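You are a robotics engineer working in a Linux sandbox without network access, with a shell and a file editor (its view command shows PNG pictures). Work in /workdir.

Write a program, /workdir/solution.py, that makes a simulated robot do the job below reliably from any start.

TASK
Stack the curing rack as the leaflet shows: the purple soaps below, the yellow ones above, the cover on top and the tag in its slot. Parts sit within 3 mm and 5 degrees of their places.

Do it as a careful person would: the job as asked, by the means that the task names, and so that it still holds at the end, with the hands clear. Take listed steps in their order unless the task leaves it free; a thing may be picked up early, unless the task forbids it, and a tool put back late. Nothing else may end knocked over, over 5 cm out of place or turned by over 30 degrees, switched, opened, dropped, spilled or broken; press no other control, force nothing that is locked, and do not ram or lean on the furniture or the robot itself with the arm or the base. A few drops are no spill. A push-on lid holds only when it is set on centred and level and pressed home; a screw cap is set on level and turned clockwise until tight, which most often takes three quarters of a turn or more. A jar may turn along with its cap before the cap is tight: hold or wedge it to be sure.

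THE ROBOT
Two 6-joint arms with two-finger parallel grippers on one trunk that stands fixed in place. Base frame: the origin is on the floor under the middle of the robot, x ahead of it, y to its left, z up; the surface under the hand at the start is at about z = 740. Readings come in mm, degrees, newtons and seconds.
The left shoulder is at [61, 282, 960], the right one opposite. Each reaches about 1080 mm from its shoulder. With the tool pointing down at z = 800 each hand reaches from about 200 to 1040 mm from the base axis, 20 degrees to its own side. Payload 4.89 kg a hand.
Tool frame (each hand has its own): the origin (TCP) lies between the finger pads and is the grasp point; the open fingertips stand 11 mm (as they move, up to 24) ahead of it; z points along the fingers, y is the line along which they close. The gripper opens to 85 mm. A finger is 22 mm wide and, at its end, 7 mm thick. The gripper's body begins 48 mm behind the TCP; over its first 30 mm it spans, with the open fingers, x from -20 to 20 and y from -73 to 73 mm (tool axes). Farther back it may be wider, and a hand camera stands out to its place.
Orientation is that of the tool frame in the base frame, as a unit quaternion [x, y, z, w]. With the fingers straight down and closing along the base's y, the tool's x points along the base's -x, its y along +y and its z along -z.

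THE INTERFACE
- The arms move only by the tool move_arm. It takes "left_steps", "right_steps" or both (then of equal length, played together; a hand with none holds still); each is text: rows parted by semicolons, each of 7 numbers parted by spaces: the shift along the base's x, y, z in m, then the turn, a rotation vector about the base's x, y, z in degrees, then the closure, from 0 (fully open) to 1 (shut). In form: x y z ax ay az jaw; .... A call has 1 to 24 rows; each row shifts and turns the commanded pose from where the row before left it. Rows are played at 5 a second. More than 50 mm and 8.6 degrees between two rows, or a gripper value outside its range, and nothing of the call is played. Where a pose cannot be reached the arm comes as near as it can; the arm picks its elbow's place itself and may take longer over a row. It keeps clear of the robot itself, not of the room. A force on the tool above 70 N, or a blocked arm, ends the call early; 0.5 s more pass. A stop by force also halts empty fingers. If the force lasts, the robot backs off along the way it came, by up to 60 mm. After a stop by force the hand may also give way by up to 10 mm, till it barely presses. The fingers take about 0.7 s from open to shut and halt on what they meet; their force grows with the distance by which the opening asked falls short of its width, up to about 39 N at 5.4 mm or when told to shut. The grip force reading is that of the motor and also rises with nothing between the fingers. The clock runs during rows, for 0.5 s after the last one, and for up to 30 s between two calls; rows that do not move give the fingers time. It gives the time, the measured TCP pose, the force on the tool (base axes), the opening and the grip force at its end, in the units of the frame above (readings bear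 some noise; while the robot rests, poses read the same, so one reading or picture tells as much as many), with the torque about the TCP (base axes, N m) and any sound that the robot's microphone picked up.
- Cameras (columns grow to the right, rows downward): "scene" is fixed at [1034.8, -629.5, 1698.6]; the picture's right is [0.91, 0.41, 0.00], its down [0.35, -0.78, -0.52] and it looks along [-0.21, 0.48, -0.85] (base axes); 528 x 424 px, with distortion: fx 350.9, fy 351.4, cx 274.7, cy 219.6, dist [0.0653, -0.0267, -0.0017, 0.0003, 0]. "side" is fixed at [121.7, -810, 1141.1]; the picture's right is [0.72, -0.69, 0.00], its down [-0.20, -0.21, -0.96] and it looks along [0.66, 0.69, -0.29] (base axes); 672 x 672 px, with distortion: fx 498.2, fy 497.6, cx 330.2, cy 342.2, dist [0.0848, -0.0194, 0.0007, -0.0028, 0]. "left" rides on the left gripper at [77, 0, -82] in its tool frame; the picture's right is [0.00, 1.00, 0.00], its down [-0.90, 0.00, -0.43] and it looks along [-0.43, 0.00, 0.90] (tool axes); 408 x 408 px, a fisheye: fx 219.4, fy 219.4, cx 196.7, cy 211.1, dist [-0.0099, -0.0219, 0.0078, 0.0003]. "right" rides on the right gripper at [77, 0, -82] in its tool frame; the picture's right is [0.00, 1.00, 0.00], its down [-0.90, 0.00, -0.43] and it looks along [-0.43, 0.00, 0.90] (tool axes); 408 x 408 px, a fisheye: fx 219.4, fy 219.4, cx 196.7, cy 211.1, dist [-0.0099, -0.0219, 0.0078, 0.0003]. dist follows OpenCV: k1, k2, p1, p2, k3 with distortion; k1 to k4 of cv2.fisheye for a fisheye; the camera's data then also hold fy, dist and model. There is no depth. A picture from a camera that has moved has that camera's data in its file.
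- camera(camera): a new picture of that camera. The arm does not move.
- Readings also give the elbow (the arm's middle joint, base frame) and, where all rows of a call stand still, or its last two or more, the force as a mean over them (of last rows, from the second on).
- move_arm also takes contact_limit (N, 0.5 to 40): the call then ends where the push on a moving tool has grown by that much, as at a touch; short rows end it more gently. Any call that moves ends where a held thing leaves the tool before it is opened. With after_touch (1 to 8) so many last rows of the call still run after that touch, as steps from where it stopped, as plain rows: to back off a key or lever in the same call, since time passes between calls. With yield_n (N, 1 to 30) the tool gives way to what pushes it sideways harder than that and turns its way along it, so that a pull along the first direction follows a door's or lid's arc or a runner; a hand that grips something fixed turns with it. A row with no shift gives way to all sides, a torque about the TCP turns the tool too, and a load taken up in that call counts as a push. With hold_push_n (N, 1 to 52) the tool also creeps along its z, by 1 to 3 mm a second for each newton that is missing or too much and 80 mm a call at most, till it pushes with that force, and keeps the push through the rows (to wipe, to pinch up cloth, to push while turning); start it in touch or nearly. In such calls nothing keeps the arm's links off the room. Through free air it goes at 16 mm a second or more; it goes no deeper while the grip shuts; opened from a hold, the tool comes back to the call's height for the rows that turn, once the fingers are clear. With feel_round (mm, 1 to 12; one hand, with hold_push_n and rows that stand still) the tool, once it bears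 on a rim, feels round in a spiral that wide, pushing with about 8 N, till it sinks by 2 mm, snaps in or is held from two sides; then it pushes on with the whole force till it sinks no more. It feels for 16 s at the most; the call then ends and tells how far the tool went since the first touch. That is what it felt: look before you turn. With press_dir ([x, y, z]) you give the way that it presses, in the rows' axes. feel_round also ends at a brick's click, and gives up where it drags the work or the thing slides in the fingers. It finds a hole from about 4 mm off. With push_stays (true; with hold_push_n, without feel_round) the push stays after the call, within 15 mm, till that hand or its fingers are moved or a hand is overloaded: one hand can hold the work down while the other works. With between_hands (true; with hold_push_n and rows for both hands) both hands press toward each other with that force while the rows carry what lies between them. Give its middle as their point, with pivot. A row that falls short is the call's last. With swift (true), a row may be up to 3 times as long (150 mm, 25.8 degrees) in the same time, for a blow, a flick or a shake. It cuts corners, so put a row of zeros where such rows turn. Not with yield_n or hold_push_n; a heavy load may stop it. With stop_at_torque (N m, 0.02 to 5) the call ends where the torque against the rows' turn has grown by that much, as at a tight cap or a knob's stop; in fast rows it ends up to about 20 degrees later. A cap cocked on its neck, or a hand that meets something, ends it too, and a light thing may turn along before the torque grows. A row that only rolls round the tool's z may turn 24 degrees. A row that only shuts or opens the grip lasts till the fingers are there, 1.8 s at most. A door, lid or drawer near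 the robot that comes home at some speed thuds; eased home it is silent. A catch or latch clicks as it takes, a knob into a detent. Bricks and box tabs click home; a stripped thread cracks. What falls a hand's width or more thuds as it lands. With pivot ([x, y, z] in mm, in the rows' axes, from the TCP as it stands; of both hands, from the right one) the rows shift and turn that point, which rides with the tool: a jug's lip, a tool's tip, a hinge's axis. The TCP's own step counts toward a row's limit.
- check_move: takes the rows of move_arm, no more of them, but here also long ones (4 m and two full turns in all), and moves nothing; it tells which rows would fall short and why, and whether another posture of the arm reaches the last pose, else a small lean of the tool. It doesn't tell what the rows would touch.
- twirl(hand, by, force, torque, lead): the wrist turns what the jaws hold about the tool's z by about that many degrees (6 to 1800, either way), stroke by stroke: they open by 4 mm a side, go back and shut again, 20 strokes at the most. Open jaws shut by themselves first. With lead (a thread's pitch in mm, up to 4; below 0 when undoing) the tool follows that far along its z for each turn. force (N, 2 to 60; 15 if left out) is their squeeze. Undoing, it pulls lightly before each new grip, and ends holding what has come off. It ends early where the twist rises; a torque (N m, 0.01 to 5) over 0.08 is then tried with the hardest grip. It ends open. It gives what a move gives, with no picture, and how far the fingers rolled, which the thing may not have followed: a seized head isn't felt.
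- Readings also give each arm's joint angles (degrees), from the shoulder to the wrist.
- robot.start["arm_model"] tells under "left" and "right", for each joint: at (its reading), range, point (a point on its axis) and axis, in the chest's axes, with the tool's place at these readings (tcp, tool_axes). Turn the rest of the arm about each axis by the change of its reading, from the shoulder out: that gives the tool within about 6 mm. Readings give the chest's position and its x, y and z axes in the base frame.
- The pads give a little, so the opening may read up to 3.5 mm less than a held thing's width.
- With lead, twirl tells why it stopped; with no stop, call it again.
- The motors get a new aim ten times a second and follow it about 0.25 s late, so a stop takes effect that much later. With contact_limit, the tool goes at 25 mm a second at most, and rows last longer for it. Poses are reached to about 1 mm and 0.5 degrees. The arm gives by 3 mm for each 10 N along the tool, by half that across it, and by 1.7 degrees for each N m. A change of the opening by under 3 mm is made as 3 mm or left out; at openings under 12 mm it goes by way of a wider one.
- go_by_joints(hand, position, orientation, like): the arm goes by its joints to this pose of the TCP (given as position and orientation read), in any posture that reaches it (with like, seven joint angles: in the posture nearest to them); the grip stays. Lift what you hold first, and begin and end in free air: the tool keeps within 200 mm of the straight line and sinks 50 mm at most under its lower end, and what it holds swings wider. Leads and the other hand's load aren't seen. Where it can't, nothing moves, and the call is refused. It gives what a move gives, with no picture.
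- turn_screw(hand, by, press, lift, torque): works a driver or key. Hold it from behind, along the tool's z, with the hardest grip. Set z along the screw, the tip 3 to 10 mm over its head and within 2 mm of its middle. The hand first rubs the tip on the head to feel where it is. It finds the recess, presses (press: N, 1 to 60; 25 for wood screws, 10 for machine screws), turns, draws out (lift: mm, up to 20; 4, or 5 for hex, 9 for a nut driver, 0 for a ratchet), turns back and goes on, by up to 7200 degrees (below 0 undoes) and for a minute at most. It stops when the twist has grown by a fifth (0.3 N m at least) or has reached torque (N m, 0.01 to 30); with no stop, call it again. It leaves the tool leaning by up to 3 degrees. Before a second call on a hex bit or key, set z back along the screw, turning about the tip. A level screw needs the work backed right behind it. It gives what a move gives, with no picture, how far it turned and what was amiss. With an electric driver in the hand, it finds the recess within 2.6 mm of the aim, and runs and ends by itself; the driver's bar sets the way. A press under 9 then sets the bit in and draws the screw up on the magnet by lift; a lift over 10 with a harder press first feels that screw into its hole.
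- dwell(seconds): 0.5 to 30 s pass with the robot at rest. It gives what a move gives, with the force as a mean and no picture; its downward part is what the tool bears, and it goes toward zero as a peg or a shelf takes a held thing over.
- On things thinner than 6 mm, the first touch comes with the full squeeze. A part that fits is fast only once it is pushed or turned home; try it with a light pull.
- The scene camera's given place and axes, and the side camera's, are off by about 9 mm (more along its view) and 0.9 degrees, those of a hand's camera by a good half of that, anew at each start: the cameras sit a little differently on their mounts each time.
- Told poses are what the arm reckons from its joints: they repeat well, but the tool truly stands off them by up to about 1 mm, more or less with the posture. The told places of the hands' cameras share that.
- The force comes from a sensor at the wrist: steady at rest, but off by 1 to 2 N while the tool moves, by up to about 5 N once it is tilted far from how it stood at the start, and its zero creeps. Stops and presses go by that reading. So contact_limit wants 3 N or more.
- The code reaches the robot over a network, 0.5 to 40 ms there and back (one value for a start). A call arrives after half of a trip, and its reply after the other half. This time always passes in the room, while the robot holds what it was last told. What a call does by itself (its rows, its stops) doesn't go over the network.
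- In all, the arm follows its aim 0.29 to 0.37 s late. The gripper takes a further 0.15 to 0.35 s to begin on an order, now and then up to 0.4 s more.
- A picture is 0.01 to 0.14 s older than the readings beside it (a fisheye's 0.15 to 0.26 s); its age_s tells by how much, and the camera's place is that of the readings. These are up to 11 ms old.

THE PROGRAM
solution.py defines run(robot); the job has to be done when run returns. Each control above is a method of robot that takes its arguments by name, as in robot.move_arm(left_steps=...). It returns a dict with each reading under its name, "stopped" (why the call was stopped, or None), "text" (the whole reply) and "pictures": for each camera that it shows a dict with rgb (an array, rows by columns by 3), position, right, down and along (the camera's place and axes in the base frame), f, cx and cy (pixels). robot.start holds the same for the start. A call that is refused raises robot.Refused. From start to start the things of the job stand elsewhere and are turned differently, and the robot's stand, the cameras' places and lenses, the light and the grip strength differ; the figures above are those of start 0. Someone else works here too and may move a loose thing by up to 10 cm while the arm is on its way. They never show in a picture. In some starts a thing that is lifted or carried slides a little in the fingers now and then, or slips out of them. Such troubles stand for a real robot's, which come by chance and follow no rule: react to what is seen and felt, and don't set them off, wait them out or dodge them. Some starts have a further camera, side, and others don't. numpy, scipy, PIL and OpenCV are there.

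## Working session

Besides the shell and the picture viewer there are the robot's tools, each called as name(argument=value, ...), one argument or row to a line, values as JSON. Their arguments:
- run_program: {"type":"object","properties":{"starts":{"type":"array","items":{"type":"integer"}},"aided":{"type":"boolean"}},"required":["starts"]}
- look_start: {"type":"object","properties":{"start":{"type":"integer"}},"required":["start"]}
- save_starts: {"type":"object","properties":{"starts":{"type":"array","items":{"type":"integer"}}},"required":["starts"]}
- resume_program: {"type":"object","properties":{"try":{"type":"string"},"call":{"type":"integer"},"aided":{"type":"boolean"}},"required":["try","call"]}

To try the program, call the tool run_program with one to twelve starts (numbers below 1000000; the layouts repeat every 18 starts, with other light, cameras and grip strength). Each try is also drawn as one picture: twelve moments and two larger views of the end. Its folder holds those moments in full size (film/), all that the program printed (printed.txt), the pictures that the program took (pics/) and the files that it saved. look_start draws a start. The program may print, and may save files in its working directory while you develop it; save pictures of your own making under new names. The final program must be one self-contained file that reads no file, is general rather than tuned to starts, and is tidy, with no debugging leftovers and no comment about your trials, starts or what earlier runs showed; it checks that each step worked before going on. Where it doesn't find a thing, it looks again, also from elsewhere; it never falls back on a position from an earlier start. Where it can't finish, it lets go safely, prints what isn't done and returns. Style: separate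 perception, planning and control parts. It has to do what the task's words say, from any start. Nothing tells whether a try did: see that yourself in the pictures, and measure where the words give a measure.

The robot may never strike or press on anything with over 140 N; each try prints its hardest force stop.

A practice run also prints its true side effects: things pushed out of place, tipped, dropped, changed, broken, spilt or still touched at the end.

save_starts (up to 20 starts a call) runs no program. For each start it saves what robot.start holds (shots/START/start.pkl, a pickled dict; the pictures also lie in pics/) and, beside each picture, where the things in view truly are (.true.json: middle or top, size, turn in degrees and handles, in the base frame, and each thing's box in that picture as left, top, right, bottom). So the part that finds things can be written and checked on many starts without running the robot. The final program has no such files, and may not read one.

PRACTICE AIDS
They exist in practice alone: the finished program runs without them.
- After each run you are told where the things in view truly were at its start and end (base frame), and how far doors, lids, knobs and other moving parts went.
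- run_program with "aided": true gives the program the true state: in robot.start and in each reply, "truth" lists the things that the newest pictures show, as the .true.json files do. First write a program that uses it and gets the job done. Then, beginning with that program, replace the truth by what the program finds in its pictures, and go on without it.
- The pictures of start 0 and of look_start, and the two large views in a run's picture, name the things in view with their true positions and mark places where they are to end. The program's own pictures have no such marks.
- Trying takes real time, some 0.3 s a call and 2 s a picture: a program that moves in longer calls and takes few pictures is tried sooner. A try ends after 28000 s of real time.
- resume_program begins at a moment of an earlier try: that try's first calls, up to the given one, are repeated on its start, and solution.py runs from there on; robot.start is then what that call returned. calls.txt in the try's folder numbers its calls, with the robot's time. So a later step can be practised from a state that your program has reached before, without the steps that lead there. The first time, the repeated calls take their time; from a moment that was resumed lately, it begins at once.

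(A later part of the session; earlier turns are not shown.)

```bash
cd /workdir && cat src/00_head.py src/10_geometry.py src/20_models.py
```

```text
"""Stacks the soap curing rack: tag, purple soaps, posts, tray, yellow soaps, posts, cover.

The file has five parts: geometry, models, perception, planning and control.
Lengths are in mm and angles in degrees; poses are 4 x 4 matrices in the robot's base frame.
"""
import contextlib
import copy
import functools
import itertools
from collections import namedtuple

import cv2
import numpy as np
from scipy.optimize import least_squares
from scipy.spatial.transform import Rotation

HANDS = ("left", "right")
X, Y, Z = np.eye(3)


class Trouble(Exception):
    """A step did not work."""


# ======================================================================================
# Geometry
# ======================================================================================

def turn(vector):
    """The rotation matrix of a rotation vector in degrees."""
    return cv2.Rodrigues(np.radians(np.asarray(vector, float)))[0]


def turn_of(rotation):
    """The rotation vector, in degrees, of a rotation matrix."""
    return Rotation.from_matrix(rotation).as_rotvec(degrees=True)


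def frame(position=(0, 0, 0), rotation=np.eye(3)):
    pose = np.eye(4)
    pose[:3, :3], pose[:3, 3] = rotation, position
    return pose


def inverse(pose):
    return frame(-pose[:3, :3].T @ pose[:3, 3], pose[:3, :3].T)


def apply(pose, points):
    return np.asarray(points, float) @ pose[:3, :3].T + pose[:3, 3]


def moved(pose, shift=(0, 0, 0), spin=(0, 0, 0)):
    """The pose shifted, and turned about its own origin, along the base's axes."""
    return frame(pose[:3, 3] + shift, turn(spin) @ pose[:3, :3])


def difference(pose, goal):
    """The shift and the turn that take a pose to a goal."""
    return goal[:3, 3] - pose[:3, 3], turn_of(goal[:3, :3] @ pose[:3, :3].T)


def between(start, end, share):
    shift, spin = difference(start, end)
    return moved(start, share * shift, share * spin)


def norm(vector):
    return np.linalg.norm(vector, axis=-1)


def unit(vector):
    vector = np.asarray(vector, float)
    return vector / np.maximum(norm(vector), 1e-12)[..., None]


def cross(a, b):
    """The cross product of two single vectors."""
    return np.array([a[1] * b[2] - a[2] * b[1], a[2] * b[0] - a[0] * b[2], a[0] * b[1] - a[1] * b[0]])


def heading(vector):
    return np.degrees(np.arctan2(vector[1], vector[0]))


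def tool_axes(closing, pointing):
    """The orientation of a tool that closes along one direction and points along another."""
    return np.column_stack([cross(closing, pointing), closing, pointing])


class Boxes:
    """Oriented boxes: their middles (n, 3), axes (n, 3, 3) and half sizes (n, 3)."""

    def __init__(self, middle, axes, half):
        self.middle, self.axes, self.half = middle, axes, half

    @classmethod
    def spanning(cls, spans):
        """Axis-aligned boxes from rows of x0, x1, y0, y1, z0, z1."""
        spans = np.array(spans, float).reshape(-1, 3, 2)
        return cls(spans.mean(2), np.tile(np.eye(3), (len(spans), 1, 1)), np.ptp(spans, axis=2) / 2)

    @classmethod
    def bar(cls, start, end, across, half_across, half_other):
        """One box from a point to another; `across` is square to that line."""
        start, end = np.asarray(start, float), np.asarray(end, float)
        axes = tool_axes(np.asarray(across, float), unit(end - start))
        return cls((start + end)[None] / 2, axes[None],
                   np.array([[half_other, half_across, norm(end - start) / 2]]))

    @classmethod
    def join(cls, many):
        many = list(many) or [cls.spanning([])]
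        return cls(*(np.concatenate([getattr(b, key) for b in many]) for key in ("middle", "axes", "half")))

    def __getitem__(self, which):
        return Boxes(self.middle[which], self.axes[which], self.half[which])

    def at(self, pose):
        return Boxes(apply(pose, self.middle), pose[:3, :3] @ self.axes, self.half)

    def grown(self, by):
        return Boxes(self.middle, self.axes, self.half + by)

    def corners(self):
        signs = np.array(list(itertools.product((-1, 1), repeat=3)))
        local = signs * self.half[:, None]
        return (self.middle[:, None] + np.einsum("nij,nkj->nki", self.axes, local)).reshape(-1, 3)

    def gap(self, other, enough=40.0):
        """The least separation from other boxes, up to `enough`; below zero where they overlap."""
        reach, other_reach = (np.einsum("nij,nj->ni", np.abs(b.axes), b.half) for b in (self, other))
        apart = np.abs(self.middle[:, None] - other.middle) - reach[:, None] - other_reach
        i, j = np.nonzero(apart.max(2) < enough)
        if not len(i):
            return enough
        a, b = self.axes[i].transpose(0, 2, 1), other.axes[j].transpose(0, 2, 1)
        crossed = np.cross(a[:, :, None], b[:, None]).reshape(-1, 9, 3)
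        ways = np.concatenate([a, b, unit(crossed) * (norm(crossed) > 1e-3)[..., None]], 1)
        spans = sum((np.abs(ways @ axes.transpose(0, 2, 1)) * half[:, None]).sum(2)
                    for axes, half in ((a, self.half[i]), (b, other.half[j])))
        gaps = np.abs(ways @ (other.middle[j] - self.middle[i])[..., None])[..., 0] - spans
        return min(enough, np.where(spans > 0, gaps, -np.inf).max(1).min())

    def cast(self, origin, rays, round_):
        """Distance, box and normal of the first hit of each ray; `round_` boxes are rods along z."""
        depth, which, normal = np.full(len(rays), np.inf), np.full(len(rays), -1), np.zeros((len(rays), 3))
        offset = self.middle - origin
        along = rays @ offset.T
        radius = norm(self.half)
        r, b = np.nonzero(((offset ** 2).sum(1) - along ** 2 < radius ** 2) & (along > -radius))
        if not len(r):
            return depth, which, normal
        start = -np.einsum("nji,nj->ni", self.axes, offset)[b]
        way = np.einsum("nji,nj->ni", self.axes[b], rays[r])
        way[np.abs(way) < 1e-9] = 1e-9
        centre, extent = -start / way, self.half[b] / np.abs(way)
        rod = round_[b]
        flat = (way[rod, :2] ** 2).sum(1)
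        nearest = -(start[rod, :2] * way[rod, :2]).sum(1) / flat
        inside = self.half[b][rod, 0] ** 2 - ((start[rod, :2] + nearest[:, None] * way[rod, :2]) ** 2).sum(1)
        centre[rod, :2] = nearest[:, None]
        extent[rod, :2] = np.where(inside > 0, np.sqrt(np.abs(inside) / flat), -1.0)[:, None]
        enter, face = (centre - extent).max(1), (centre - extent).argmax(1)
        hits = np.nonzero((enter < (centre + extent).min(1)) & (enter > 0))[0]
        hits = hits[np.argsort(-enter[hits])]
        local = -np.eye(3)[face[hits]] * np.sign(way[hits])
        side = rod[hits] & (face[hits] < 2)
        local[side] = unit((start[hits] + enter[hits, None] * way[hits])[side] * (1, 1, 0))
        depth[r[hits]], which[r[hits]] = enter[hits], b[hits]
        normal[r[hits]] = np.einsum("nij,nj->ni", self.axes[b[hits]], local)
        return depth, which, normal


# ======================================================================================
# Models: the parts of the kit, the gripper and the arm
# ======================================================================================

RED, TEAL, PURPLE, YELLOW, GREEN, WOOD, CLOTH, DARK = range(8)

BENCH_HEIGHT = 740.0
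MAT_THICKNESS = 9.0
MAT_HALF = (170.0, 430.0)
HOLES = [(x, y) for x in (54.0, -54.0) for y in (118.0, -118.0)]
BAYS = (-72.3, -24.1, 24.1, 72.3)
DECK_THICKNESS, BAY_DEPTH = 24.0, 12.0
SLOT_X, SLOT_FLOOR, SLOT_DEPTH = -60.2, 16.0, 14.0
POST_BODY, PIN_LENGTH = 70.0, 11.0
HALF_TURNS = [frame(rotation=turn(180 * axis)) for axis in (X, Y, Z)]


def span(x, y, z):
    """The span of a box; a single number stands for that much to either side."""
    return [edge for side in (x, y, z) for edge in (sorted(side) if np.ndim(side) else (-side, side))]


class Shape:
    """How a kind of part is made, which poses of it look alike, and how it can rest."""

    def __init__(self, name, pieces, hull, alike=(), stances=(np.eye(3),), rounding=0.0):
        self.name, self.rounding = name, rounding
        self.boxes = Boxes.spanning([piece[1] for piece in pieces])
        self.colours = np.array([piece[0] for piece in pieces])
        self.round = np.array([len(piece) > 2 for piece in pieces])
        self.hull = Boxes.spanning(hull)
        self.alike = [np.eye(4), *alike]
        self.stances = [frame(-apply(frame(rotation=r), self.hull.corners())[:, 2].min() * Z, r)
                        for r in stances]
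        self.size = np.ptp(self.hull.corners(), axis=0)
        self.edges = self._edges()
        self.key = self.colours.min()
        self.inside, self.beside = self._marks()

    def _marks(self):
        """Points just inside the pieces of the part's tell-tale colour, and points just beside them."""
        boxes, rods = self.boxes[self.colours == self.key], self.round[self.colours == self.key]
        corners = boxes.grown(9).corners()
        points = np.random.default_rng(0).uniform(corners.min(0), corners.max(0), (20000, 3))
        offsets = np.abs(points[:, None] - boxes.middle)
        offsets[:, rods, 0] = norm(offsets[:, rods, :2])
        outside = (offsets - boxes.half).max(2).min(1)
        return points[(outside > -6) & (outside < -0.5)][:200], points[(outside > 3.5) & (outside < 9)][:200]

    def _edges(self):
        """Points on the edges, each with the edge's direction: an array (n, 2, 3)."""
        found = []
        step = 2.0 if self.size.max() < 100 else 4.0
        for middle, half, is_rod in zip(self.boxes.middle, self.boxes.half, self.round):
            if is_rod:
                for angle in np.radians(np.arange(0, 360, 15)):
                    out = np.array([np.cos(angle), np.sin(angle), 0.0])
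                    found += [(middle + half[0] * out + end * half[2] * Z, np.cross(Z, out))
                              for end in ((1, -1) if half[2] > 1 else (1,))]
                continue
            for axis, first, second in itertools.product(range(3), (-1, 1), (-1, 1)):
                count = int((2 * half[axis] - 2) / step)
                for along in (np.arange(count) - (count - 1) / 2) * step / half[axis]:
                    found.append((middle + half * np.roll((along, first, second), axis), np.eye(3)[axis]))
        return np.array(found)

    def outline(self, eye):
        """The edges, and the sides of the rods, as seen from a point in the part's own frame."""
        found = [self.edges]
        for middle, half in zip(self.boxes.middle[self.round], self.boxes.half[self.round]):
            towards = (eye - middle) * (1, 1, 0)
            if half[2] > 1 and norm(towards) > half[0]:
                heights = np.arange(1.5 - half[2], half[2] - 1, 2.0)[:, None] * Z
                for side in (-1, 1):
                    out = turn(side * np.degrees(np.arccos(half[0] / norm(towards))) * Z) @ unit(towards)
                    points = middle + half[0] * out + heights
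                    found.append(np.stack([points, np.tile(Z, (len(points), 1))], 1))
        return np.concatenate(found)

    def rounded(self, outline, eye):
        """Where the points of an outline appear, for a single block whose edges are rounded."""
        points = outline[:, 0]
        if not self.rounding:
            return points
        outward = np.sign(points) * (1 - outline[:, 1])
        facing = outward * (eye - points)
        crease = (facing >= 0).all(1, keepdims=True)
        weights = np.where(crease, 1.0, np.abs(facing).sum(1, keepdims=True) - np.abs(facing))
        return points + self.rounding * (unit(outward * weights) - outward)


def end_bars(foot):
    top = foot + DECK_THICKNESS
    bars = [(WOOD, span(67, (106 * s, 130 * s), (foot, top))) for s in (-1, 1)]
    return bars + [(DARK, span((x - 5.5, x + 5.5), (y - 5.5, y + 5.5), (top - 0.1, top + 0.02)), "rod")
                   for x, y in HOLES]


def deck(foot):
    """The pieces and the hull of a frame with four bays, its underside at that height."""
    pieces, hull = end_bars(foot), []
    for s in (-1, 1):
        pieces += [(WOOD, span((43.5 * s, 51.5 * s), 106, (foot, foot + 21))),
                   (WOOD, span((26 * s, 43.5 * s), 106, (foot, foot + BAY_DEPTH)))]
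        pieces += [(RED, span((26 * s, 43.5 * s), (y - 9.5, y + 9.5), (foot + BAY_DEPTH, foot + 20)))
                   for y in 48.2 * np.arange(-2, 3)]
        hull += [span(67, (106 * s, 130 * s), (0, foot + DECK_THICKNESS)),
                 span((26 * s, 51.5 * s), 106, (foot, foot + 21))]
    return pieces, hull


def base_shape():
    pieces, hull = deck(10)
    pieces += [(RED, span(67, (106 * s, 130 * s), (0, 10))) for s in (-1, 1)]
    pieces += [(RED, span(x, 44.8, (10, 30))) for x in ((-68.8, SLOT_X - 2.5), (SLOT_X + 2.5, -51.5))]
    pieces += [(RED, span((SLOT_X - 2.5, SLOT_X + 2.5), (38.2 * s, 44.8 * s), (10, 30))) for s in (-1, 1)]
    pieces += [(DARK, span((SLOT_X - 2.5, SLOT_X + 2.5), 38.2, (10, SLOT_FLOOR)))]
    return Shape("base", pieces, hull + [span((-69, -51), 45, (10, 30))])


def cover_shape():
    handle = span(9, 39.5, (26, 49.5))
    pieces = end_bars(0) + [(WOOD, span((54 * s, 67 * s), 106, (10, 24))) for s in (-1, 1)]
    pieces += [(CLOTH, span(54, 106, (22.5, 23.5))), (RED, span(9.5, 106.5, (23.5, 26))), (RED, handle)]
    return Shape("cover", pieces, [span(67, 130, (0, 26)), handle], HALF_TURNS[2:])


def soap_shape(name, colour):
    return Shape(name, [(colour, span(40, 13, 29))], [span(40, 13, 29)], HALF_TURNS,
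                 [np.eye(3), turn(90 * X), turn(90 * Y)], rounding=2.5)


def post_shape():
    end = POST_BODY / 2
    body = span(10, 10, end)
    pins = [span(5, 5, (end * s, (end + PIN_LENGTH) * s)) for s in (-1, 1)]
    seen = [body] + [span(5, 5, (end * s, (end + PIN_LENGTH - 2) * s)) for s in (-1, 1)]
    return Shape("post", [(RED, piece, "rod") for piece in seen], [body] + pins, HALF_TURNS[:1],
                 [np.eye(3), turn(90 * Y)])


def plain_shape(name, colour, box, *more):
    return Shape(name, [(colour, box)], [box], *more)


BASE = base_shape()
TRAY = Shape("tray", *deck(0), HALF_TURNS[2:])
COVER = cover_shape()
POST = post_shape()
PURPLE_SOAP, YELLOW_SOAP = soap_shape("purple soap", PURPLE), soap_shape("yellow soap", YELLOW)
TAG = plain_shape("tag", TEAL, span(1, 37.5, 20), (), [np.eye(3), turn(90 * Y)])
MAT = plain_shape("mat", GREEN, span(*MAT_HALF, (-MAT_THICKNESS, 0)))
TAG_HOLDER = plain_shape("tag holder", WOOD, span(6, 42, (-20, -10)))
POST_HOLDER = Shape("post holder", [(WOOD, span(13, 13, (-46, -36)), "rod")], [span(13, 13, (-46, -36))])
HOLDERS, HOLDER_DEPTH = {POST: POST_HOLDER, TAG: TAG_HOLDER}, 11.0
DECKS, SOAPS = (BASE, TRAY, COVER), (PURPLE_SOAP, YELLOW_SOAP)
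KIT = {BASE: 1, TRAY: 1, COVER: 1, PURPLE_SOAP: 4, YELLOW_SOAP: 4, POST: 8, TAG: 1}


# The furniture, against the mat: the bench, the shelves at its left end, the board above its back,
# and the room in which the leaflet stands.
BENCH_TOP = Boxes.spanning([span((-212, 700), 625, (-60, -MAT_THICKNESS))])
FURNITURE = Boxes.spanning([span((-600, 800), (640, 1000), (-750, 1500)), span((290, 800), 900, (570, 700))])
LEAFLET = Boxes.spanning([span((0, 200), 290, (0, 300))]).at(frame((215, 0, -MAT_THICKNESS), turn(22 * Y)))

Seat = namedtuple("Seat", "name shape deck place depth")


def level(name, deck_shape, foot, soap, lid):
    """The steps that fill one deck: four soaps, four posts and the deck that goes onto them."""
    top = foot + DECK_THICKNESS
    return [[Seat(f"{soap.name} {n + 1}", soap, deck_shape, (0, y, foot + BAY_DEPTH + soap.size[2] / 2), BAY_DEPTH)
             for n, y in enumerate(BAYS)],
            [Seat(f"{name} post {n + 1}", POST, deck_shape, (x, y, top + POST_BODY / 2), PIN_LENGTH)
             for n, (x, y) in enumerate(HOLES)],
            [Seat(lid.name, lid, deck_shape, (0, 0, top + POST_BODY), PIN_LENGTH)]]


STEPS = [[Seat("tag", TAG, BASE, (SLOT_X, 0, SLOT_FLOOR + TAG.size[2] / 2), SLOT_DEPTH)],
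         *level("lower", BASE, 10, PURPLE_SOAP, TRAY), *level("upper", TRAY, 0, YELLOW_SOAP, COVER)]


class Part:
    """One thing on the bench, where it is believed to be."""

    def __init__(self, shape, pose):
        self.shape, self.pose = shape, pose

    @property
    def position(self):
        return self.pose[:3, 3]

    @property
    def top(self):
        return self.hull().corners()[:, 2].max()

    def hull(self):
        return self.shape.hull.at(self.pose)


class Bench:
    """What is believed to be on the bench: the mat, the kit's parts and the stands they came in."""

    def __init__(self, mat_pose):
        self.mat = Part(MAT, mat_pose)
        self.parts, self.stands = [], []
        self.seated = {}

    def all(self, shape):
        return [part for part in self.parts if part.shape is shape]

    @property
    def base(self):
        return next(iter(self.all(BASE)), None)

    def loose(self, *shapes):
        """The parts of these kinds, or of any kind, that don't belong to the rack yet."""
        rack = self.rack()
        return [part for part in self.parts if part.shape in (shapes or KIT) and part not in rack]

    def lacking(self):
        """How many parts of each kind have not been found."""
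        return {shape: count - len(self.all(shape)) for shape, count in KIT.items() if len(self.all(shape)) < count}

    def waiting(self):
        """The empty seats of the first step that isn't done."""
        empty = ([seat for seat in seats if seat not in self.seated] for seats in STEPS)
        return next((seats for seats in empty if seats), [])

    def open_seats(self):
        """The filled seats that nothing has been stacked over."""
        return [seat for seat in self.seated if self.deck_of(seat) is self.top_deck()]

    def deck_of(self, seat):
        return self.all(seat.deck)[0]

    def place_of(self, seat):
        return self.deck_of(seat).pose @ frame(seat.place)

    def rack(self):
        """The base and all that has been put onto it."""
        return self.all(BASE) + list(self.seated.values())

    def top_deck(self):
        return max((part for part in self.rack() if part.shape in DECKS), key=lambda part: part.position[2])

    def forget(self, part):
        self.parts.remove(part)
        self.seated = {seat: other for seat, other in self.seated.items() if other is not part}

    def clutter(self):
        """The loose parts that lie on a deck or lean over it."""
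        def over(part, deck_):
            column = Boxes.spanning([span(51, 128, (12, 150))]).at(deck_.pose)
            return part is not deck_ and part.hull().gap(column, 1.0) < -1.0

        decks = [part for part in self.parts if part.shape in DECKS]
        return [part for part in self.loose() if any(over(part, deck_) for deck_ in decks)]

    def safe_height(self):
        """A height above all that someone could have pushed into the way."""
        return max([self.mat.position[2] + 50] + [part.top for part in self.loose(*DECKS, *SOAPS)]) + 12

    def shift(self, part, pose):
        """Corrects a part's pose; the whole rack goes with one of its decks."""
        together = self.rack() if part.shape in DECKS and part in self.rack() else [part]
        change = frame(pose[:3, 3], turn(difference(part.pose, pose)[1])) @ frame(-part.position)
        for member in together:
            member.pose = change @ member.pose

    def things(self, without=()):
        return [part for part in self.parts + self.stands if part not in without]

    def obstacles(self, without=(), berth=0.0):
        """Boxes round everything that a hand must not touch; the shelves get so much more berth."""
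        fixed = Boxes.join([self.mat.shape.hull.grown((4, 4, 0)), BENCH_TOP, FURNITURE.grown(berth), LEAFLET])
        return Boxes.join([fixed.at(self.mat.pose), *(part.hull() for part in self.things(without))])


FULL_OPENING = 85.3


def fingertip(opening):
    """How far the fingertips stand ahead of the TCP; they swing forward as they close."""
    return np.sqrt(57.5 ** 2 - (opening / 2 - 5.65) ** 2) - 33.0


@functools.lru_cache(maxsize=None)
def fingers(opening):
    """The fingers and their links, in the tool frame; the two pads come first."""
    half, tip = opening / 2, fingertip(opening)
    pads = [span(11, (half * s, (half + 7.5) * s), (tip - 38, tip)) for s in (-1, 1)]
    joints = [span(13.5, ((half + 1) * s, (half + out) * s), (tip - back, tip - front))
              for s in (-1, 1) for out, front, back in ((15, 30, 50), (31, 42, 58))]
    links = []
    for s in (-1, 1):
        knuckle, elbow = (0, (half + 7.5) * s, tip - 44.5), (0, (half + 25.5) * s, tip - 51)
        crank = (0, (62.3 - (42.65 - half) ** 2 / 330) * s, -80 + (42.65 - half) * 0.5)
        links += [Boxes.bar((0, 13.2 * s, -77.5), knuckle, X, 19.5, 6.5), Boxes.bar(crank, elbow, X, 19.5, 8),
                  Boxes.bar((0, 30 * s, -83.5), crank, X, 14, 10)]
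    return Boxes.join([Boxes.spanning(pads + joints), *links])


PALM = Boxes.spanning([span(20, 42, (-85, -63)), span(38, 42, (-150, -78))])
CAMERA_ON_TOOL = frame((77, 0, -82), turn(-25.4 * Y) @ turn(90 * Z))
HAND_CAMERA = Boxes.join([Boxes.spanning([span(24, 24, (-28, 4))]).at(CAMERA_ON_TOOL),
                          Boxes.spanning([span((38, 90), 14, (-135, -100))])])


@functools.lru_cache(maxsize=None)
def gripper(*openings):
    """The room that the hand takes at these openings, with a margin round its body and its camera."""
    return Boxes.join([*map(fingers, openings), PALM.grown(3), HAND_CAMERA.grown(4)])


POINTING_DOWN = np.diag([-1.0, 1.0, -1.0])
Posture = namedtuple("Posture", "wrist angles ease joints")


class Kinematics:
    """One arm, elbow up. Its wrist angles are pitch, lean and roll against the arm's own plane."""

    LEAST_BEND, MOST_BEND = 12.0, 145.0
    LOWEST_ANGLES, HIGHEST_ANGLES = (-55.0, -62.0, -162.0), (95.0, 62.0, 162.0)

    def __init__(self, model, chest):
        points, axes = apply(chest, model["point"]), np.array(model["axis"]) @ chest[:3, :3].T
        tcp, pointing = apply(chest, model["tcp"]), chest[:3, :3] @ np.array(model["tool_axes"])[:, 2]
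        across = axes[1]
        self.shoulder = points[0]
        self.upper_arm = norm(np.cross(points[3] - points[1], across))
        self.forearm = norm(np.cross(points[4] - points[3], across))
        self.tool_length = (tcp - points[5]) @ pointing
        wrist = tcp - self.tool_length * pointing
        self.offset = (wrist - self.shoulder) @ across
        self.wrist_length = norm(np.cross(wrist - points[4], across))

    def _plane(self, wrist):
        """The turn of the arm's plane about the vertical, for a place of the wrist."""
        out = wrist - self.shoulder
        return turn((heading(out) - np.degrees(np.arcsin(np.clip(self.offset / norm(out[:2]), -1, 1)))) * Z)

    def posture(self, tool):
        """The arm's posture for a pose of the tool; its ease is how far it stays from its limits."""
        wrist = tool[:3, 3] - self.tool_length * tool[:3, 2]
        plane = self._plane(wrist)
        own = plane.T @ tool[:3, :3] @ POINTING_DOWN
        angles = np.degrees([-np.arctan2(own[0, 2], own[2, 2]), -np.arcsin(np.clip(own[1, 2], -1, 1)),
                             np.arctan2(own[1, 0], own[1, 1])])
        across, outward = plane[:, 1], unit(plane @ (own[2, 2], 0, -own[0, 2]))
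        knuckle = wrist - self.wrist_length * outward
        end = knuckle - self.offset * across
        reach = norm(end - self.shoulder)
        cosine = (reach ** 2 - self.upper_arm ** 2 - self.forearm ** 2) / (2 * self.upper_arm * self.forearm)
        bend = np.degrees(np.arccos(np.clip(cosine, -1, 1)))
        rise = np.degrees(np.arcsin(np.clip(self.forearm * np.sin(np.radians(bend)) / reach, -1, 1)))
        elbow = self.shoulder + self.upper_arm * turn(-rise * across) @ unit(end - self.shoulder)
        ease = min(0.55 * (bend - self.LEAST_BEND), self.MOST_BEND - bend,
                   *(angles - self.LOWEST_ANGLES), *(self.HIGHEST_ANGLES - angles))
        return Posture(wrist, angles, ease, (elbow, end, knuckle, across, outward))

    def links(self, tool, posture):
        """Boxes round the arm's links."""
        elbow, end, knuckle, across, outward = posture.joints
        inward = np.sign(self.offset) * across
        bars = [(tool[:3, 3] - 150 * tool[:3, 2], posture.wrist - 62 * tool[:3, 2], outward, 44, 44),
                (knuckle - 62 * outward, posture.wrist, across, 44, 44),
                (end - 55 * inward, knuckle, outward, 46, 46),
                (elbow, end, across, 55, 50),
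                (self.shoulder + 138 * inward, elbow + 138 * inward, across, 70, 60)]
        return Boxes.join(Boxes.bar(*bar) for bar in bars)

    def tool(self, wrist, angles, height):
        """The pose of the tool with the wrist over a place and the TCP at a height."""
        pitch, lean, roll = angles
        axes = self._plane(wrist) @ turn(-pitch * Y) @ turn(lean * X) @ turn(roll * Z) @ POINTING_DOWN
        return frame((*(wrist + self.tool_length * axes[:, 2])[:2], height), axes)
```

```bash
cd /workdir && cat src/30_perception.py
```

```text
# ======================================================================================
# Perception: pictures in, poses of parts out
# ======================================================================================

def ramp(values, low, high):
    return np.clip((values - low) / (high - low), 0, 1)


def sample(image, pixels):
    """The image's values between its pixels, zero outside of it."""
    flat = np.asarray(pixels, np.float32).reshape(-1, 2)
    padded = np.concatenate([flat, np.zeros((-len(flat) % 1024 + 1024, 2), np.float32)])
    values = cv2.remap(image, padded.reshape(-1, 1024, 2), None, cv2.INTER_LINEAR)
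    return values.reshape(len(padded), -1)[:len(flat)].reshape(pixels.shape[:-1] + image.shape[2:])


def colour_maps(rgb):
    """How much each pixel looks like each of the kit's colours; the mat gives the white balance."""
    smooth = cv2.GaussianBlur(rgb, (0, 0), 0.6)
    logs = np.log(smooth + 4)
    red, blue, bright = logs[..., 0] - logs[..., 1], logs[..., 2] - logs[..., 1], smooth.max(2)
    mat = (np.abs(red + 0.24) < 0.13) & (np.abs(blue + 0.1) < 0.17) & (bright > 45)
    level = 110.0
    if mat.sum() > 2000:
        red, blue = red - 0.22 - np.median(red[mat]), blue - 0.10 - np.median(blue[mat])
        level = np.median(bright[mat])
    lit, warm = ramp(bright, 0.15 * level, 0.3 * level), ramp(red, -0.12, -0.04)
    maps = np.empty((GREEN + 1,) + red.shape, np.float32)
    maps[RED] = lit * ramp(red + 0.3 * blue, 0.16, 0.26)
    teal = lit * ramp(-red, 0.29, 0.39) * ramp(blue, -0.35, -0.2)
    maps[TEAL] = cv2.morphologyEx(teal, cv2.MORPH_CLOSE, np.ones((9, 9)))
    maps[PURPLE] = lit * warm * ramp(blue, -0.02, 0.1) * ramp(bright, 0.35 * level, 0.55 * level)
    maps[YELLOW] = lit * warm * ramp(-blue - 2.2 * red, 0.12, 0.35) * ramp(-blue, 0.18, 0.3)
    maps[GREEN] = lit * (1 - warm) * ramp(blue, -0.35, -0.25) * (1 - maps[TEAL])
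    return maps


class Mount:
    """How a camera truly sits against where it is told to be."""

    def __init__(self):
        self.error = np.zeros(6)
        self.calibrated = False

    def pose(self, error=None):
        error = self.error if error is None else error
        return frame(error[:3], turn(error[3:]))


class View:
    """One picture. For a hand's camera it also knows where the hand's own fingers hide things."""

    FIELD = np.radians(59.0)

    def __init__(self, picture, mount, tool=None, opening=FULL_OPENING):
        axes = np.column_stack([picture["right"], picture["down"], picture["along"]])
        self.told = frame(picture["position"], Rotation.from_matrix(axes).as_matrix())
        self.mount, self.tool = mount, tool
        self.focal = np.array([picture["f"], picture.get("fy", picture["f"])], float)
        self.centre = np.array([picture["cx"], picture["cy"]], float)
        self.fisheye = picture.get("model") == "fisheye"
        self.lens = np.concatenate([np.ravel(picture.get("dist", [])), np.zeros(5)])[:5]
        rgb = np.asarray(picture["rgb"], np.float32)
        self.colours = colour_maps(rgb)
        self.tones = cv2.GaussianBlur(np.sqrt(rgb + 10), (0, 0), 0.7)
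        self.own = Boxes.join([] if tool is None else [fingers(round(opening)).at(tool), PALM.at(tool)])

    @property
    def pose(self):
        return self.told @ self.mount.pose()

    @property
    def eye(self):
        return self.pose[:3, 3]

    def project(self, points, pose=None):
        """The pixels of points; far outside the picture for those that are out of view."""
        pose = self.pose if pose is None else pose
        local = (points - pose[:3, 3]) @ pose[:3, :3]
        off_axis = np.maximum(norm(local[..., :2]), 1e-9)
        angle = np.arctan2(off_axis, local[..., 2])
        k = self.lens
        if self.fisheye:
            s = angle ** 2
            radius = angle * (1 + s * (k[0] + s * (k[1] + s * (k[2] + s * k[3]))))
        else:
            s = np.tan(np.minimum(angle, 0.9)) ** 2
            radius = np.where(angle < 0.9, np.sqrt(s) * (1 + s * (k[0] + s * (k[1] + s * k[4]))), 10.0)
        return self.centre + self.focal * local[..., :2] * (radius / off_axis)[..., None]

    def covers(self, points, margin=2.0):
        """Which points lie in the picture and are not behind the hand's own fingers."""
        pixels, rays = self.project(points), unit(points - self.eye)
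        size = np.array(self.tones.shape[1::-1])
        inside = (pixels > 3).all(1) & (pixels < size - 4).all(1) & (rays @ self.pose[:3, 2] > np.cos(self.FIELD))
        hidden = self.own.grown(margin).cast(self.eye, rays, np.zeros(len(self.own.half), bool))[0]
        return inside & (hidden > norm(points - self.eye))

    def open_area(self):
        """A mask of the pixels that show the room and not the hand."""
        height, width = self.tones.shape[:2]
        mask = np.ones((height, width), np.float32)
        if self.tool is not None:
            pixels = np.stack(np.meshgrid(np.arange(width), np.arange(height)), -1)
            mask[norm((pixels - self.centre) / self.focal) > self.FIELD - 0.03] = 0
            weights = np.linspace(0, 1, 5)[:, None, None, None]
            for corners in self.own.grown(3.0).corners().reshape(-1, 8, 3):
                points = (corners[:, None] * weights + corners * (1 - weights)).reshape(-1, 3)
                cv2.fillConvexPoly(mask, cv2.convexHull(self.project(points).astype(np.int32)), 0)
        return mask


class Scene:
    """Parts gathered for casting rays at them."""

    def __init__(self, parts):
        self.boxes = Boxes.join(part.shape.boxes.at(part.pose) for part in parts)
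        self.round = np.concatenate([part.shape.round for part in parts])
        self.colours = np.concatenate([part.shape.colours for part in parts] + [[-1]])

    def cast(self, eye, points):
        """Depth, colour and normal of what is first met on the way to each point."""
        depth, which, normal = self.boxes.cast(eye, unit(points - eye), self.round)
        return np.minimum(depth, 1e4), self.colours[which], normal


def visible_edges(part, view, others):
    """The points of a part's edges that a view should show, the ways across them in the picture,
    and whether the part's tell-tale colour begins there (1), ends there (-1) or neither (0)."""
    eye = view.eye
    outline = part.shape.outline(apply(inverse(part.pose), eye))
    outline = outline[view.covers(apply(part.pose, outline[:, 0]))]
    points, tangents = apply(part.pose, outline[:, 0]), outline[:, 1] @ part.pose[:3, :3].T
    distance = norm(points - eye)
    sideways = np.cross(tangents, unit(points - eye))
    aside = unit(sideways) * (0.7 * distance / view.focal[0])[:, None]
    scene = Scene([part] + [other for other in others if other is not part])
    one, other = scene.cast(eye, points + aside), scene.cast(eye, points - aside)
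    differs = (one[1] != other[1]) | ((one[2] * other[2]).sum(1) < 0.9) | (np.abs(one[0] - other[0]) > 12)
    keep = differs & (scene.cast(eye, points)[0] > distance - 0.8) & (norm(sideways) > 0.25)
    pixels = view.project(points)
    across = unit(view.project(points + 0.1 * tangents) - pixels)[:, ::-1] * (1, -1)
    across *= np.sign((across * (view.project(points + aside) - pixels)).sum(1))[:, None]
    begins = (one[1] == part.shape.key).astype(int) - (other[1] == part.shape.key)
    return part.shape.rounded(outline[keep], apply(inverse(part.pose), eye)), across[keep], begins[keep]


class Trace:
    """The contrast that a view shows along lines across the expected edges of a part.

    Neighbouring lines err alike, so all of a view's lines together count as WORTH at the most.
    """

    STEP = 0.5
    WORTH = 40

    def __init__(self, part, view, others, reach):
        self.part, self.view = part, view
        self.local, self.across, begins = visible_edges(part, view, others)
        self.pixels = view.project(apply(part.pose, self.local))
        self.slack = np.maximum(0.8, 0.5 * view.focal[0] / norm(apply(part.pose, self.local) - view.eye))
        self.worth = np.full(len(self.local), self.WORTH / max(len(self.local), 100))
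        self.offsets = np.arange(-reach - 0.5, reach + 0.6, self.STEP)
        steps = np.arange(-reach - 1.5, reach + 1.6, self.STEP)
        lines = self.pixels[:, None] + steps[:, None] * self.across[:, None]
        along = self.across[:, None, ::-1] * (1, -1)
        tones = sum(sample(view.tones, lines + shift * along) for shift in (-1, 0, 1)) / 3
        self.contrast = norm(tones[:, 4:] - tones[:, :-4])
        lines, colour = lines[:, 2:-2], view.colours[part.shape.key]
        step = sample(colour, lines + 2 * self.across[:, None]) - sample(colour, lines - 2 * self.across[:, None])
        self.support = np.where(begins[:, None] != 0, 0.2 + 0.8 * ramp(begins[:, None] * step, 0.05, 0.4), 1.0)

    def offsets_for(self, pose, camera=None):
        """How far the edges would lie from where they were expected, for other poses."""
        return ((self.view.project(apply(pose, self.local), camera) - self.pixels) * self.across).sum(1)

    def peaks(self, reach):
        """The offset of the likeliest edge on each line, and a weight: zero where there is none."""
        before, at, after = self.contrast[:, :-2], self.contrast[:, 1:-1], self.contrast[:, 2:]
        offsets = self.offsets[1:-1]
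        merit = self.support[:, 1:-1] * at * (at >= before) * (at > after) * np.exp(-(offsets / reach) ** 2)
        rows, best = np.arange(len(at)), merit.argmax(1)
        before, at, after = before[rows, best], at[rows, best], after[rows, best]
        fine = 0.5 * self.STEP * (before - after) / np.minimum(before + after - 2 * at, -1e-6)
        weight = ramp(at, 0.25, 1.2) * self.support[rows, best + 1] * (merit[rows, best] > 0)
        return offsets[best] + np.clip(fine, -0.5, 0.5), weight


Fit = namedtuple("Fit", "pose share count")


def varied(pose, change, axes):
    return moved(pose, axes @ change[:3], axes @ change[3:])


def align(part, views, others, spread, axes):
    """Searches within the spread for the pose whose edges meet the most contrast."""
    traces = [Trace(part, view, others, 14) for view in views]
    contrast = np.concatenate([trace.contrast for trace in traces])
    if len(contrast) < 10:
        return part.pose
    merit = np.concatenate([trace.support for trace in traces]) * contrast / (contrast + 1.0)
    slopes = np.column_stack([np.concatenate([t.offsets_for(varied(part.pose, step, axes)) for t in traces])
                              for step in 0.1 * np.diag(spread)]) / 0.1
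    rows = np.arange(len(merit))[::1 + len(merit) // 300]
    dice = np.random.default_rng(0)
    elite = np.zeros((1, 6))
    for width, blur in ((1.0, 3.0), (0.4, 2.0), (0.2, 1.0), (0.08, 0.5), (0.04, 0.5)):
        smooth = cv2.GaussianBlur(merit, (21, 1), blur)
        tries = np.concatenate([elite, elite[dice.integers(len(elite), size=900)] + width * dice.normal(size=(900, 6))])
        columns = np.rint((tries @ slopes[rows].T - traces[0].offsets[0]) / Trace.STEP).astype(int)
        scores = smooth[rows, np.clip(columns, 0, merit.shape[1] - 1)].mean(1) - 0.002 * (tries ** 2).sum(1)
        elite = tries[np.argsort(-scores)[:12]]
    return varied(part.pose, elite[0] * spread, axes)


def fit(part, views, others, spread, axes=np.eye(3), search=True):
    """Fits a part to the edges in views. `spread`: how far off it may be, along and about the axes."""
    spread = np.asarray(spread, float)
    trial = Part(part.shape, part.pose)
    others = [other for other in others if other is not part]
    if search:
        trial.pose = align(trial, views, others, spread, axes)
    for reach in (2.5, 1.5, 1.2):
        traces = [Trace(trial, view, others, 3) for view in views]
        seen, weight = (np.concatenate(v) for v in zip(*(trace.peaks(reach) for trace in traces)))
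        if len(seen) < 10:
            return Fit(part.pose, 0.0, len(seen))
        slopes = np.column_stack([np.concatenate([t.offsets_for(varied(trial.pose, step, axes)) for t in traces])
                                  for step in 0.01 * np.eye(6)]) / 0.01
        strayed = np.concatenate([axes.T @ v for v in difference(part.pose, trial.pose)])
        change, worth = np.zeros(6), np.concatenate([trace.worth for trace in traces])
        for _ in range(6):
            trust = worth * weight / (1 + ((slopes @ change - seen) / (0.35 * reach)) ** 2) ** 2
            change = np.linalg.solve(slopes.T * trust @ slopes + np.diag(spread ** -2),
                                     slopes.T @ (trust * seen) - strayed / spread ** 2)
        trial.pose = varied(trial.pose, change, axes)
    slack = np.concatenate([trace.slack for trace in traces])
    return Fit(trial.pose, np.mean((np.abs(slopes @ change - seen) < slack) & (weight > 0.1)), len(seen))


def calibrate(mount, part, views):
    """Finds the mount's error and the pose of a part that lies level on the mat from views of it.

    Returns the share of the part's edges that the views then bear out.
    """
    level_ = frame((*part.position[:2], BENCH_HEIGHT + MAT_THICKNESS), turn(heading(part.pose[:3, 0]) * Z))
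    spread, values = np.array([5, 5, 9, 0.5, 0.5, 0.5, 30, 30, 0.8, 0.15, 0.15, 5]), np.zeros(12)

    def misses(guess):
        camera, pose = mount.pose(guess[:6]), varied(level_, guess[6:], np.eye(3))
        return np.concatenate([trace.offsets_for(pose, trace.view.told @ camera) for trace in traces]) - seen

    mount.error, part.pose = values[:6], level_
    for doubt in ((6, 6, 8, 0.7, 0.7, 2), (3, 3, 3, 0.4, 0.4, 1), (1, 1, 1, 0.2, 0.2, 0.3)):
        traces = [Trace(Part(part.shape, fit(part, [view], [], doubt).pose), view, [], 3) for view in views]
        seen, weight = (np.concatenate(v) for v in zip(*(trace.peaks(1.5) for trace in traces)))
        worth = np.concatenate([trace.worth for trace in traces])
        for tolerance in (10.0, 5.0, 3.0, 2.0, 1.5, 1.5):
            miss = misses(values)
            slopes = np.column_stack([misses(values + step) - miss for step in 0.01 * np.eye(12)]) / 0.01
            trust = worth * weight / (1 + (miss / tolerance) ** 2) ** 2
            values = values - np.linalg.solve(slopes.T * trust @ slopes + np.diag(spread ** -2),
                                              slopes.T @ (trust * miss) + values / spread ** 2)
        mount.error, part.pose = values[:6], varied(level_, values[6:], np.eye(3))
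    return np.mean((np.abs(misses(values)) < 1.0) & (weight > 0.1))


def colour_shown(part, views, others):
    """How much of its colour the views show at the part's visible marks: those on it and those beside it."""
    shape, shown = part.shape, ([], [])
    alone, scene = Scene([part]), Scene([part] + [other for other in others if other is not part])
    for view in views:
        for marks, values in zip((shape.inside, shape.beside), shown):
            points = apply(part.pose, marks)
            points = points[view.covers(points)]
            depth, colour, _ = scene.cast(view.eye, points)
            expected = colour == shape.key
            if marks is shape.inside:
                expected &= depth > alone.cast(view.eye, points)[0] - 0.1
            else:
                expected = ~expected
            values.extend(sample(view.colours[shape.key], view.project(points[expected])))
    return shown


def likeness(part, views, others):
    """How much more of its colour the views show on a part than beside it."""
    on, beside = colour_shown(part, views, others)
    return np.mean(on or [0]) - np.mean(beside or [0])


def gone(part, views, others):
    """Whether views that ought to show a part well show something else there."""
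    on, beside = colour_shown(part, views, others)
    return len(on) >= 80 and np.mean(on) - np.mean(beside or [0]) < (0.05 if part.shape is TAG else 0.25)


class Volume:
    """The colours that views agree on, on a grid over the bench. Where one sees the mat, there is air."""

    def __init__(self, views, pose, half, heights, step, farthest):
        self.pose, self.heights, self.step = pose, np.asarray(heights, float), step
        self.xs, self.ys = (np.arange(-h, h, step) for h in half)
        self.colours = np.zeros((GREEN + 1, len(heights), len(self.xs), len(self.ys)), np.float32)
        grid = np.stack(np.meshgrid(self.xs, self.ys, [0.0], indexing="ij"), -1)[:, :, 0]
        for level_, height in enumerate(heights):
            points, total, empty = apply(pose, grid + height * Z), 0.3, 0.0
            for view in views:
                pixels = view.project(points)
                weight = sample(view.open_area, pixels) * ramp(-norm(points - view.eye) / farthest, -1, -0.7)
                total = total + weight
                shown = np.array([weight * sample(image, pixels) for image in view.colours])
                self.colours[:, level_] += shown
                empty = np.maximum(empty, shown[GREEN])
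            self.colours[:, level_] /= total
            self.colours[[RED, PURPLE, YELLOW], level_] *= 1 - 0.8 * empty

    def matches(self, colour, inside, beside, yaws, count, apart):
        """The best places for a pattern of points, as (score, pose); none nearer to another than `apart`."""
        pad = int(norm(np.concatenate([inside, beside])[:, :2]).max() / self.step) + 2
        layers = np.pad(self.colours[colour], ((0, 0), (pad, pad), (pad, pad)))
        rows, columns = len(self.xs), len(self.ys)
        scores = np.zeros((len(yaws), rows, columns), np.float32)
        for score, yaw in zip(scores, yaws):
            for points, sign in ((inside, 1), (beside, -1)):
                cells = np.rint(points @ turn(yaw * Z).T / self.step).astype(int) + pad
                levels = np.abs(points[:, 2:] - self.heights).argmin(1)
                total = np.zeros_like(score)
                for k, (i, j, _) in zip(levels, cells):
                    total += layers[k, i:i + rows, j:j + columns]
                score += sign * total / len(points)
        best, found = scores.max(0), []
        for _ in range(count):
            i, j = np.unravel_index(best.argmax(), best.shape)
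            place = frame((self.xs[i], self.ys[j], 0), turn(yaws[scores[:, i, j].argmax()] * Z))
            found.append((best[i, j], self.pose @ place))
            best[np.hypot(self.xs[:, None] - self.xs[i], self.ys - self.ys[j]) < apart] = -1
        return found


def find_mat(views):
    """The pose of the mat's middle with its x away from the robot, or None where it isn't seen."""
    volume = Volume(views, frame((700, 0, BENCH_HEIGHT + MAT_THICKNESS)), (650, 1100), [0], 6.0, 4000)
    points = np.random.default_rng(0).uniform(-1, 1, (4000, 3)) * (*np.add(MAT_HALF, 40), 0)
    outside = (np.abs(points[:, :2]) - MAT_HALF).max(1)
    for score, pose in volume.matches(GREEN, points[(outside < -8) & (outside > -70)][:300],
                                      points[outside > 8][:300], np.arange(-90, 90, 1.5), 6, 300):
        if score > 0.2 and norm(pose[:2, 3]) < 1050:
            return pose if pose[:2, 0] @ pose[:2, 3] > 0 else pose @ HALF_TURNS[2]
    return None


def proposals(shape, volume):
    """Poses in which a kind of part may be resting in a volume, the likeliest first."""
    found, above = [], 1e3 * Z
    for stance in shape.stances:
        scene = Scene([Part(shape, stance)])
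        inside, beside = apply(stance, shape.inside), apply(stance, shape.beside)
        inside = inside[scene.cast(above, inside)[1] == shape.key]
        depth, colour, _ = scene.cast(above, beside)
        beside = beside[((colour != shape.key) | (depth > norm(beside - above))) & (beside[:, 2] > 3)]
        whole = 360 if shape is BASE else 1 if shape is POST and stance[2, 2] > 0.9 else 180
        yaws = np.arange(0, whole, 4 if shape in DECKS else 10)
        found += [(score, pose @ stance)
                  for score, pose in volume.matches(shape.key, inside - 3 * Z, beside - 3 * Z, yaws, 30, 10)]
    found.sort(key=lambda match: -match[0])
    return [pose for score, pose in found if score > max(0.04, 0.35 * found[0][0])]


def nearest_views(part, views, count=6):
    showing = [view for view in views if view.covers(apply(part.pose, part.shape.inside[:40])).mean() > 0.4]
    return sorted(showing, key=lambda view: norm(view.eye - part.position))[:count]


class Sighting(namedtuple("Sighting", "shape pose edges colour count")):
    """A fitted pose, and how well the part's edges and its colour bear it out."""

    @property
    def merit(self):
        return self.edges + self.colour / 2

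    @property
    def convincing(self):
        return self.merit > 0.85 or (self.edges > (0.3 if self.shape is TAG else 0.52) and self.colour > 0.2)


def sight(part, views, others, spread, axes=np.eye(3)):
    """Fits a part to views, from where it is believed to be and by a wider search, and keeps the better."""
    if not views:
        return Sighting(part.shape, part.pose, 0.0, 0.0, 0)
    others = [other for other in others if other is not part]
    sightings = []
    for search_ in (False, True):
        pose, share, count = fit(part, views, others, spread, axes, search_)
        if part.shape is POST:
            pose = moved(part.pose, pose[:3, 3] - part.position, np.degrees(cross(part.pose[:3, 2], pose[:3, 2])))
        sightings.append(Sighting(part.shape, pose, share, likeness(Part(part.shape, pose), views, others), count))
    return max(sightings, key=lambda sighting: sighting.merit)


def resting_spread(shape):
    """How far a part may rest from a level pose that is roughly right."""
    tilt = 6.0 if shape in SOAPS else 1.5
    return (4, 4, 4, tilt, tilt, 3.0 if shape in DECKS else 6.0)


def search(shape, wanted, volume, views, known):
    """Looks for so many parts of a kind that are not among the known ones."""
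    def free(part, others, overlap):
        return part.hull().gap(Boxes.join(other.hull() for other in others), 1.0) > -overlap

    waiting, found = [Part(shape, pose) for pose in proposals(shape, volume)], []
    for _ in range(6):
        alike = [other for other in known + found if other.shape is shape]
        waiting = [part for part in waiting if free(part, alike, 8.0)]
        batch, waiting = waiting[:wanted + 2], waiting[wanted + 2:]
        sightings = []
        for part in batch:
            chosen = nearest_views(part, views)
            part.pose = sight(part, chosen, known + found, resting_spread(shape)).pose
            sightings.append(sight(part, chosen, known + found, resting_spread(shape)))
        for sighting in sorted((s for s in sightings if s.convincing), key=lambda s: -s.merit):
            part = Part(shape, sighting.pose)
            if len(found) < wanted and free(part, known + found, 3.0):
                found.append(part)
        if len(found) == wanted:
            break
    return found


def sight_at_rest(part, views, others, mat):
    """Fits a loose part; it is taken to lie level on the mat unless the views speak against that."""
    views, others = nearest_views(part, views), [other for other in others if other is not part]
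    free = sight(part, views, others, np.array(resting_spread(part.shape)) / 2)
    axis = free.pose[:3, np.abs(free.pose[2, :3]).argmax()]
    level_ = moved(free.pose, spin=np.degrees(cross(axis * np.sign(axis[2]), Z)))
    level_ = moved(level_, (mat.position[2] - part.shape.hull.at(level_).corners()[:, 2].min()) * Z)
    flat = sight(Part(part.shape, level_), views, others, (2, 2, 0.1, 0.02, 0.02, 2))
    return flat if flat.merit > free.merit - (0.2 if part.shape is TAG else 0.06) else free


def sight_in_hand(part, view, others):
    """Fits a held part, which can only slide and swing between the pads.

    One view tells little of small slides, so the part is taken to lie as believed unless it clearly doesn't.
    """
    axes, others = view.tool[:3, :3], [other for other in others if other is not part]
    _, share, count = fit(part, [view], others, (0.6, 1.0, 0.6, 0.4, 0.3, 0.4), axes, search=False)
    still = Sighting(part.shape, part.pose, share, likeness(part, [view], others), count)
    if still.edges > 0.78:
        return still
    slid = sight(part, [view], others, (5, 1.0, 5, 0.4, 1.0 if part.shape is POST else 6, 0.4), axes)
    shift, spin = (axes.T @ change for change in difference(part.pose, slid.pose))
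    slid = slid._replace(pose=moved(part.pose, axes @ (shift * (1, 0, 1)), axes @ (spin * (0, 1, 0))))
    corners = part.shape.hull.corners()
    stride = norm(view.project(apply(slid.pose, corners)) - view.project(apply(part.pose, corners))).max()
    return slid if slid.edges > max(0.6, still.edges + 0.22) and stride > 2.5 else still


def stands_of(parts):
    """The holders that upright posts and an upright tag come in."""
    return [Part(HOLDERS[part.shape], part.pose @ (np.eye(4) if part.pose[2, 2] > 0 else HALF_TURNS[0]))
            for part in parts if part.shape in HOLDERS and abs(part.pose[2, 2]) > 0.95]


def misfit(part, pose):
    """How far a part is from a pose, in mm and in degrees, whichever of its like sides is up."""
    if part.shape is POST:
        angle = np.degrees(np.arccos(min(1.0, abs(part.pose[:3, 2] @ pose[:3, 2]))))
    else:
        angle = min(norm(difference(part.pose, pose @ alike)[1]) for alike in part.shape.alike)
    return norm(part.position - pose[:3, 3]), angle


def astray(part, pose):
    """Whether a pose lies too far from the place where a part belongs."""
    distance, angle = misfit(part, pose)
    return distance > 2.8 or angle > 4.5


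def volume_over(bench, views, floor=0.0):
    return Volume(views, bench.mat.pose @ frame((60, 0, floor)), (330, 620), np.arange(-6, 97, 6), 3.0, 650)


def follow_mat(bench, views):
    """Fits the mat to near views of it."""
    mat, pose = bench.mat, find_mat(views)
    mat.pose = mat.pose if pose is None else pose
    for spread in (12, 3):
        mat.pose = fit(mat, views[:12], [], (spread, spread, 1e-3, 1e-3, 1e-3, spread / 6)).pose


def follow_rack(bench, views):
    """Fits the rack by its top deck, and searches for it nearby if it has been moved."""
    deck = bench.top_deck()
    believed = deck.pose

    def fitted(pose):
        bench.shift(deck, min((pose @ alike for alike in deck.shape.alike),
                              key=lambda twin: norm(difference(believed, twin)[1])))
        for spread in (4, 1.5):
            seen = sight(deck, nearest_views(deck, views), bench.things(), (spread, spread, 0.5, 0.05, 0.05, spread / 2))
            bench.shift(deck, seen.pose)
        return seen

    best = fitted(believed)
    if not best.convincing:
        volume = volume_over(bench, views, believed[2, 3] - bench.mat.position[2])
        near = [pose for pose in proposals(deck.shape, volume) if norm(pose[:3, 3] - believed[:3, 3]) < 200]
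        best = max([best] + [fitted(pose) for pose in near[:6]], key=lambda seen: seen.merit)
    bench.shift(deck, best.pose if best.convincing else believed)


def review_seats(bench, views, seats):
    """Empties those of the seats whose parts the views clearly show astray or gone, and returns them."""
    emptied = []
    for seat in seats:
        part, others = bench.seated[seat], bench.things(without=[bench.seated[seat]])
        showing = nearest_views(part, views)
        if not showing:
            continue
        still = fit(part, showing, others, (0.8, 0.8, 0.5, 0.8, 0.8, 0.8), search=False)
        seen = sight(part, showing, others, (3, 3, 3, 3, 3, 3))
        if seen.convincing and seen.count > 100 and seen.edges > still.share + 0.2 and astray(part, seen.pose):
            part.pose = seen.pose
            del bench.seated[seat]
        elif gone(part, showing, others) and still.share < 0.5:
            bench.forget(part)
        emptied += [] if seat in bench.seated else [seat]
    return emptied


def take_stock(bench, views):
    """Brings what is believed into line with the views, and searches for the parts that are lacking."""
    if bench.base:
        follow_rack(bench, views)
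        review_seats(bench, views, bench.open_seats())
    for part in bench.loose():
        seen = sight_at_rest(part, views, bench.things(), bench.mat)
        part.pose = seen.pose
        if not seen.convincing:
            bench.forget(part)
    lacking, new = bench.lacking(), []
    volume = volume_over(bench, views) if lacking else None
    for shape, count in lacking.items():
        found = search(shape, count, volume, views, bench.parts)
        bench.parts += found
        new += found
    for part in new:
        part.pose = sight_at_rest(part, views, bench.things() + stands_of(new), bench.mat).pose
    for tag in bench.loose(TAG):
        if tag.pose[:3, 0] @ bench.mat.pose[:3, 0] < 0:
            tag.pose = tag.pose @ HALF_TURNS[2]
    bench.stands += [stand for stand in stands_of(new)
                     if all(norm(stand.position - other.position) > 15 for other in bench.stands)]
```

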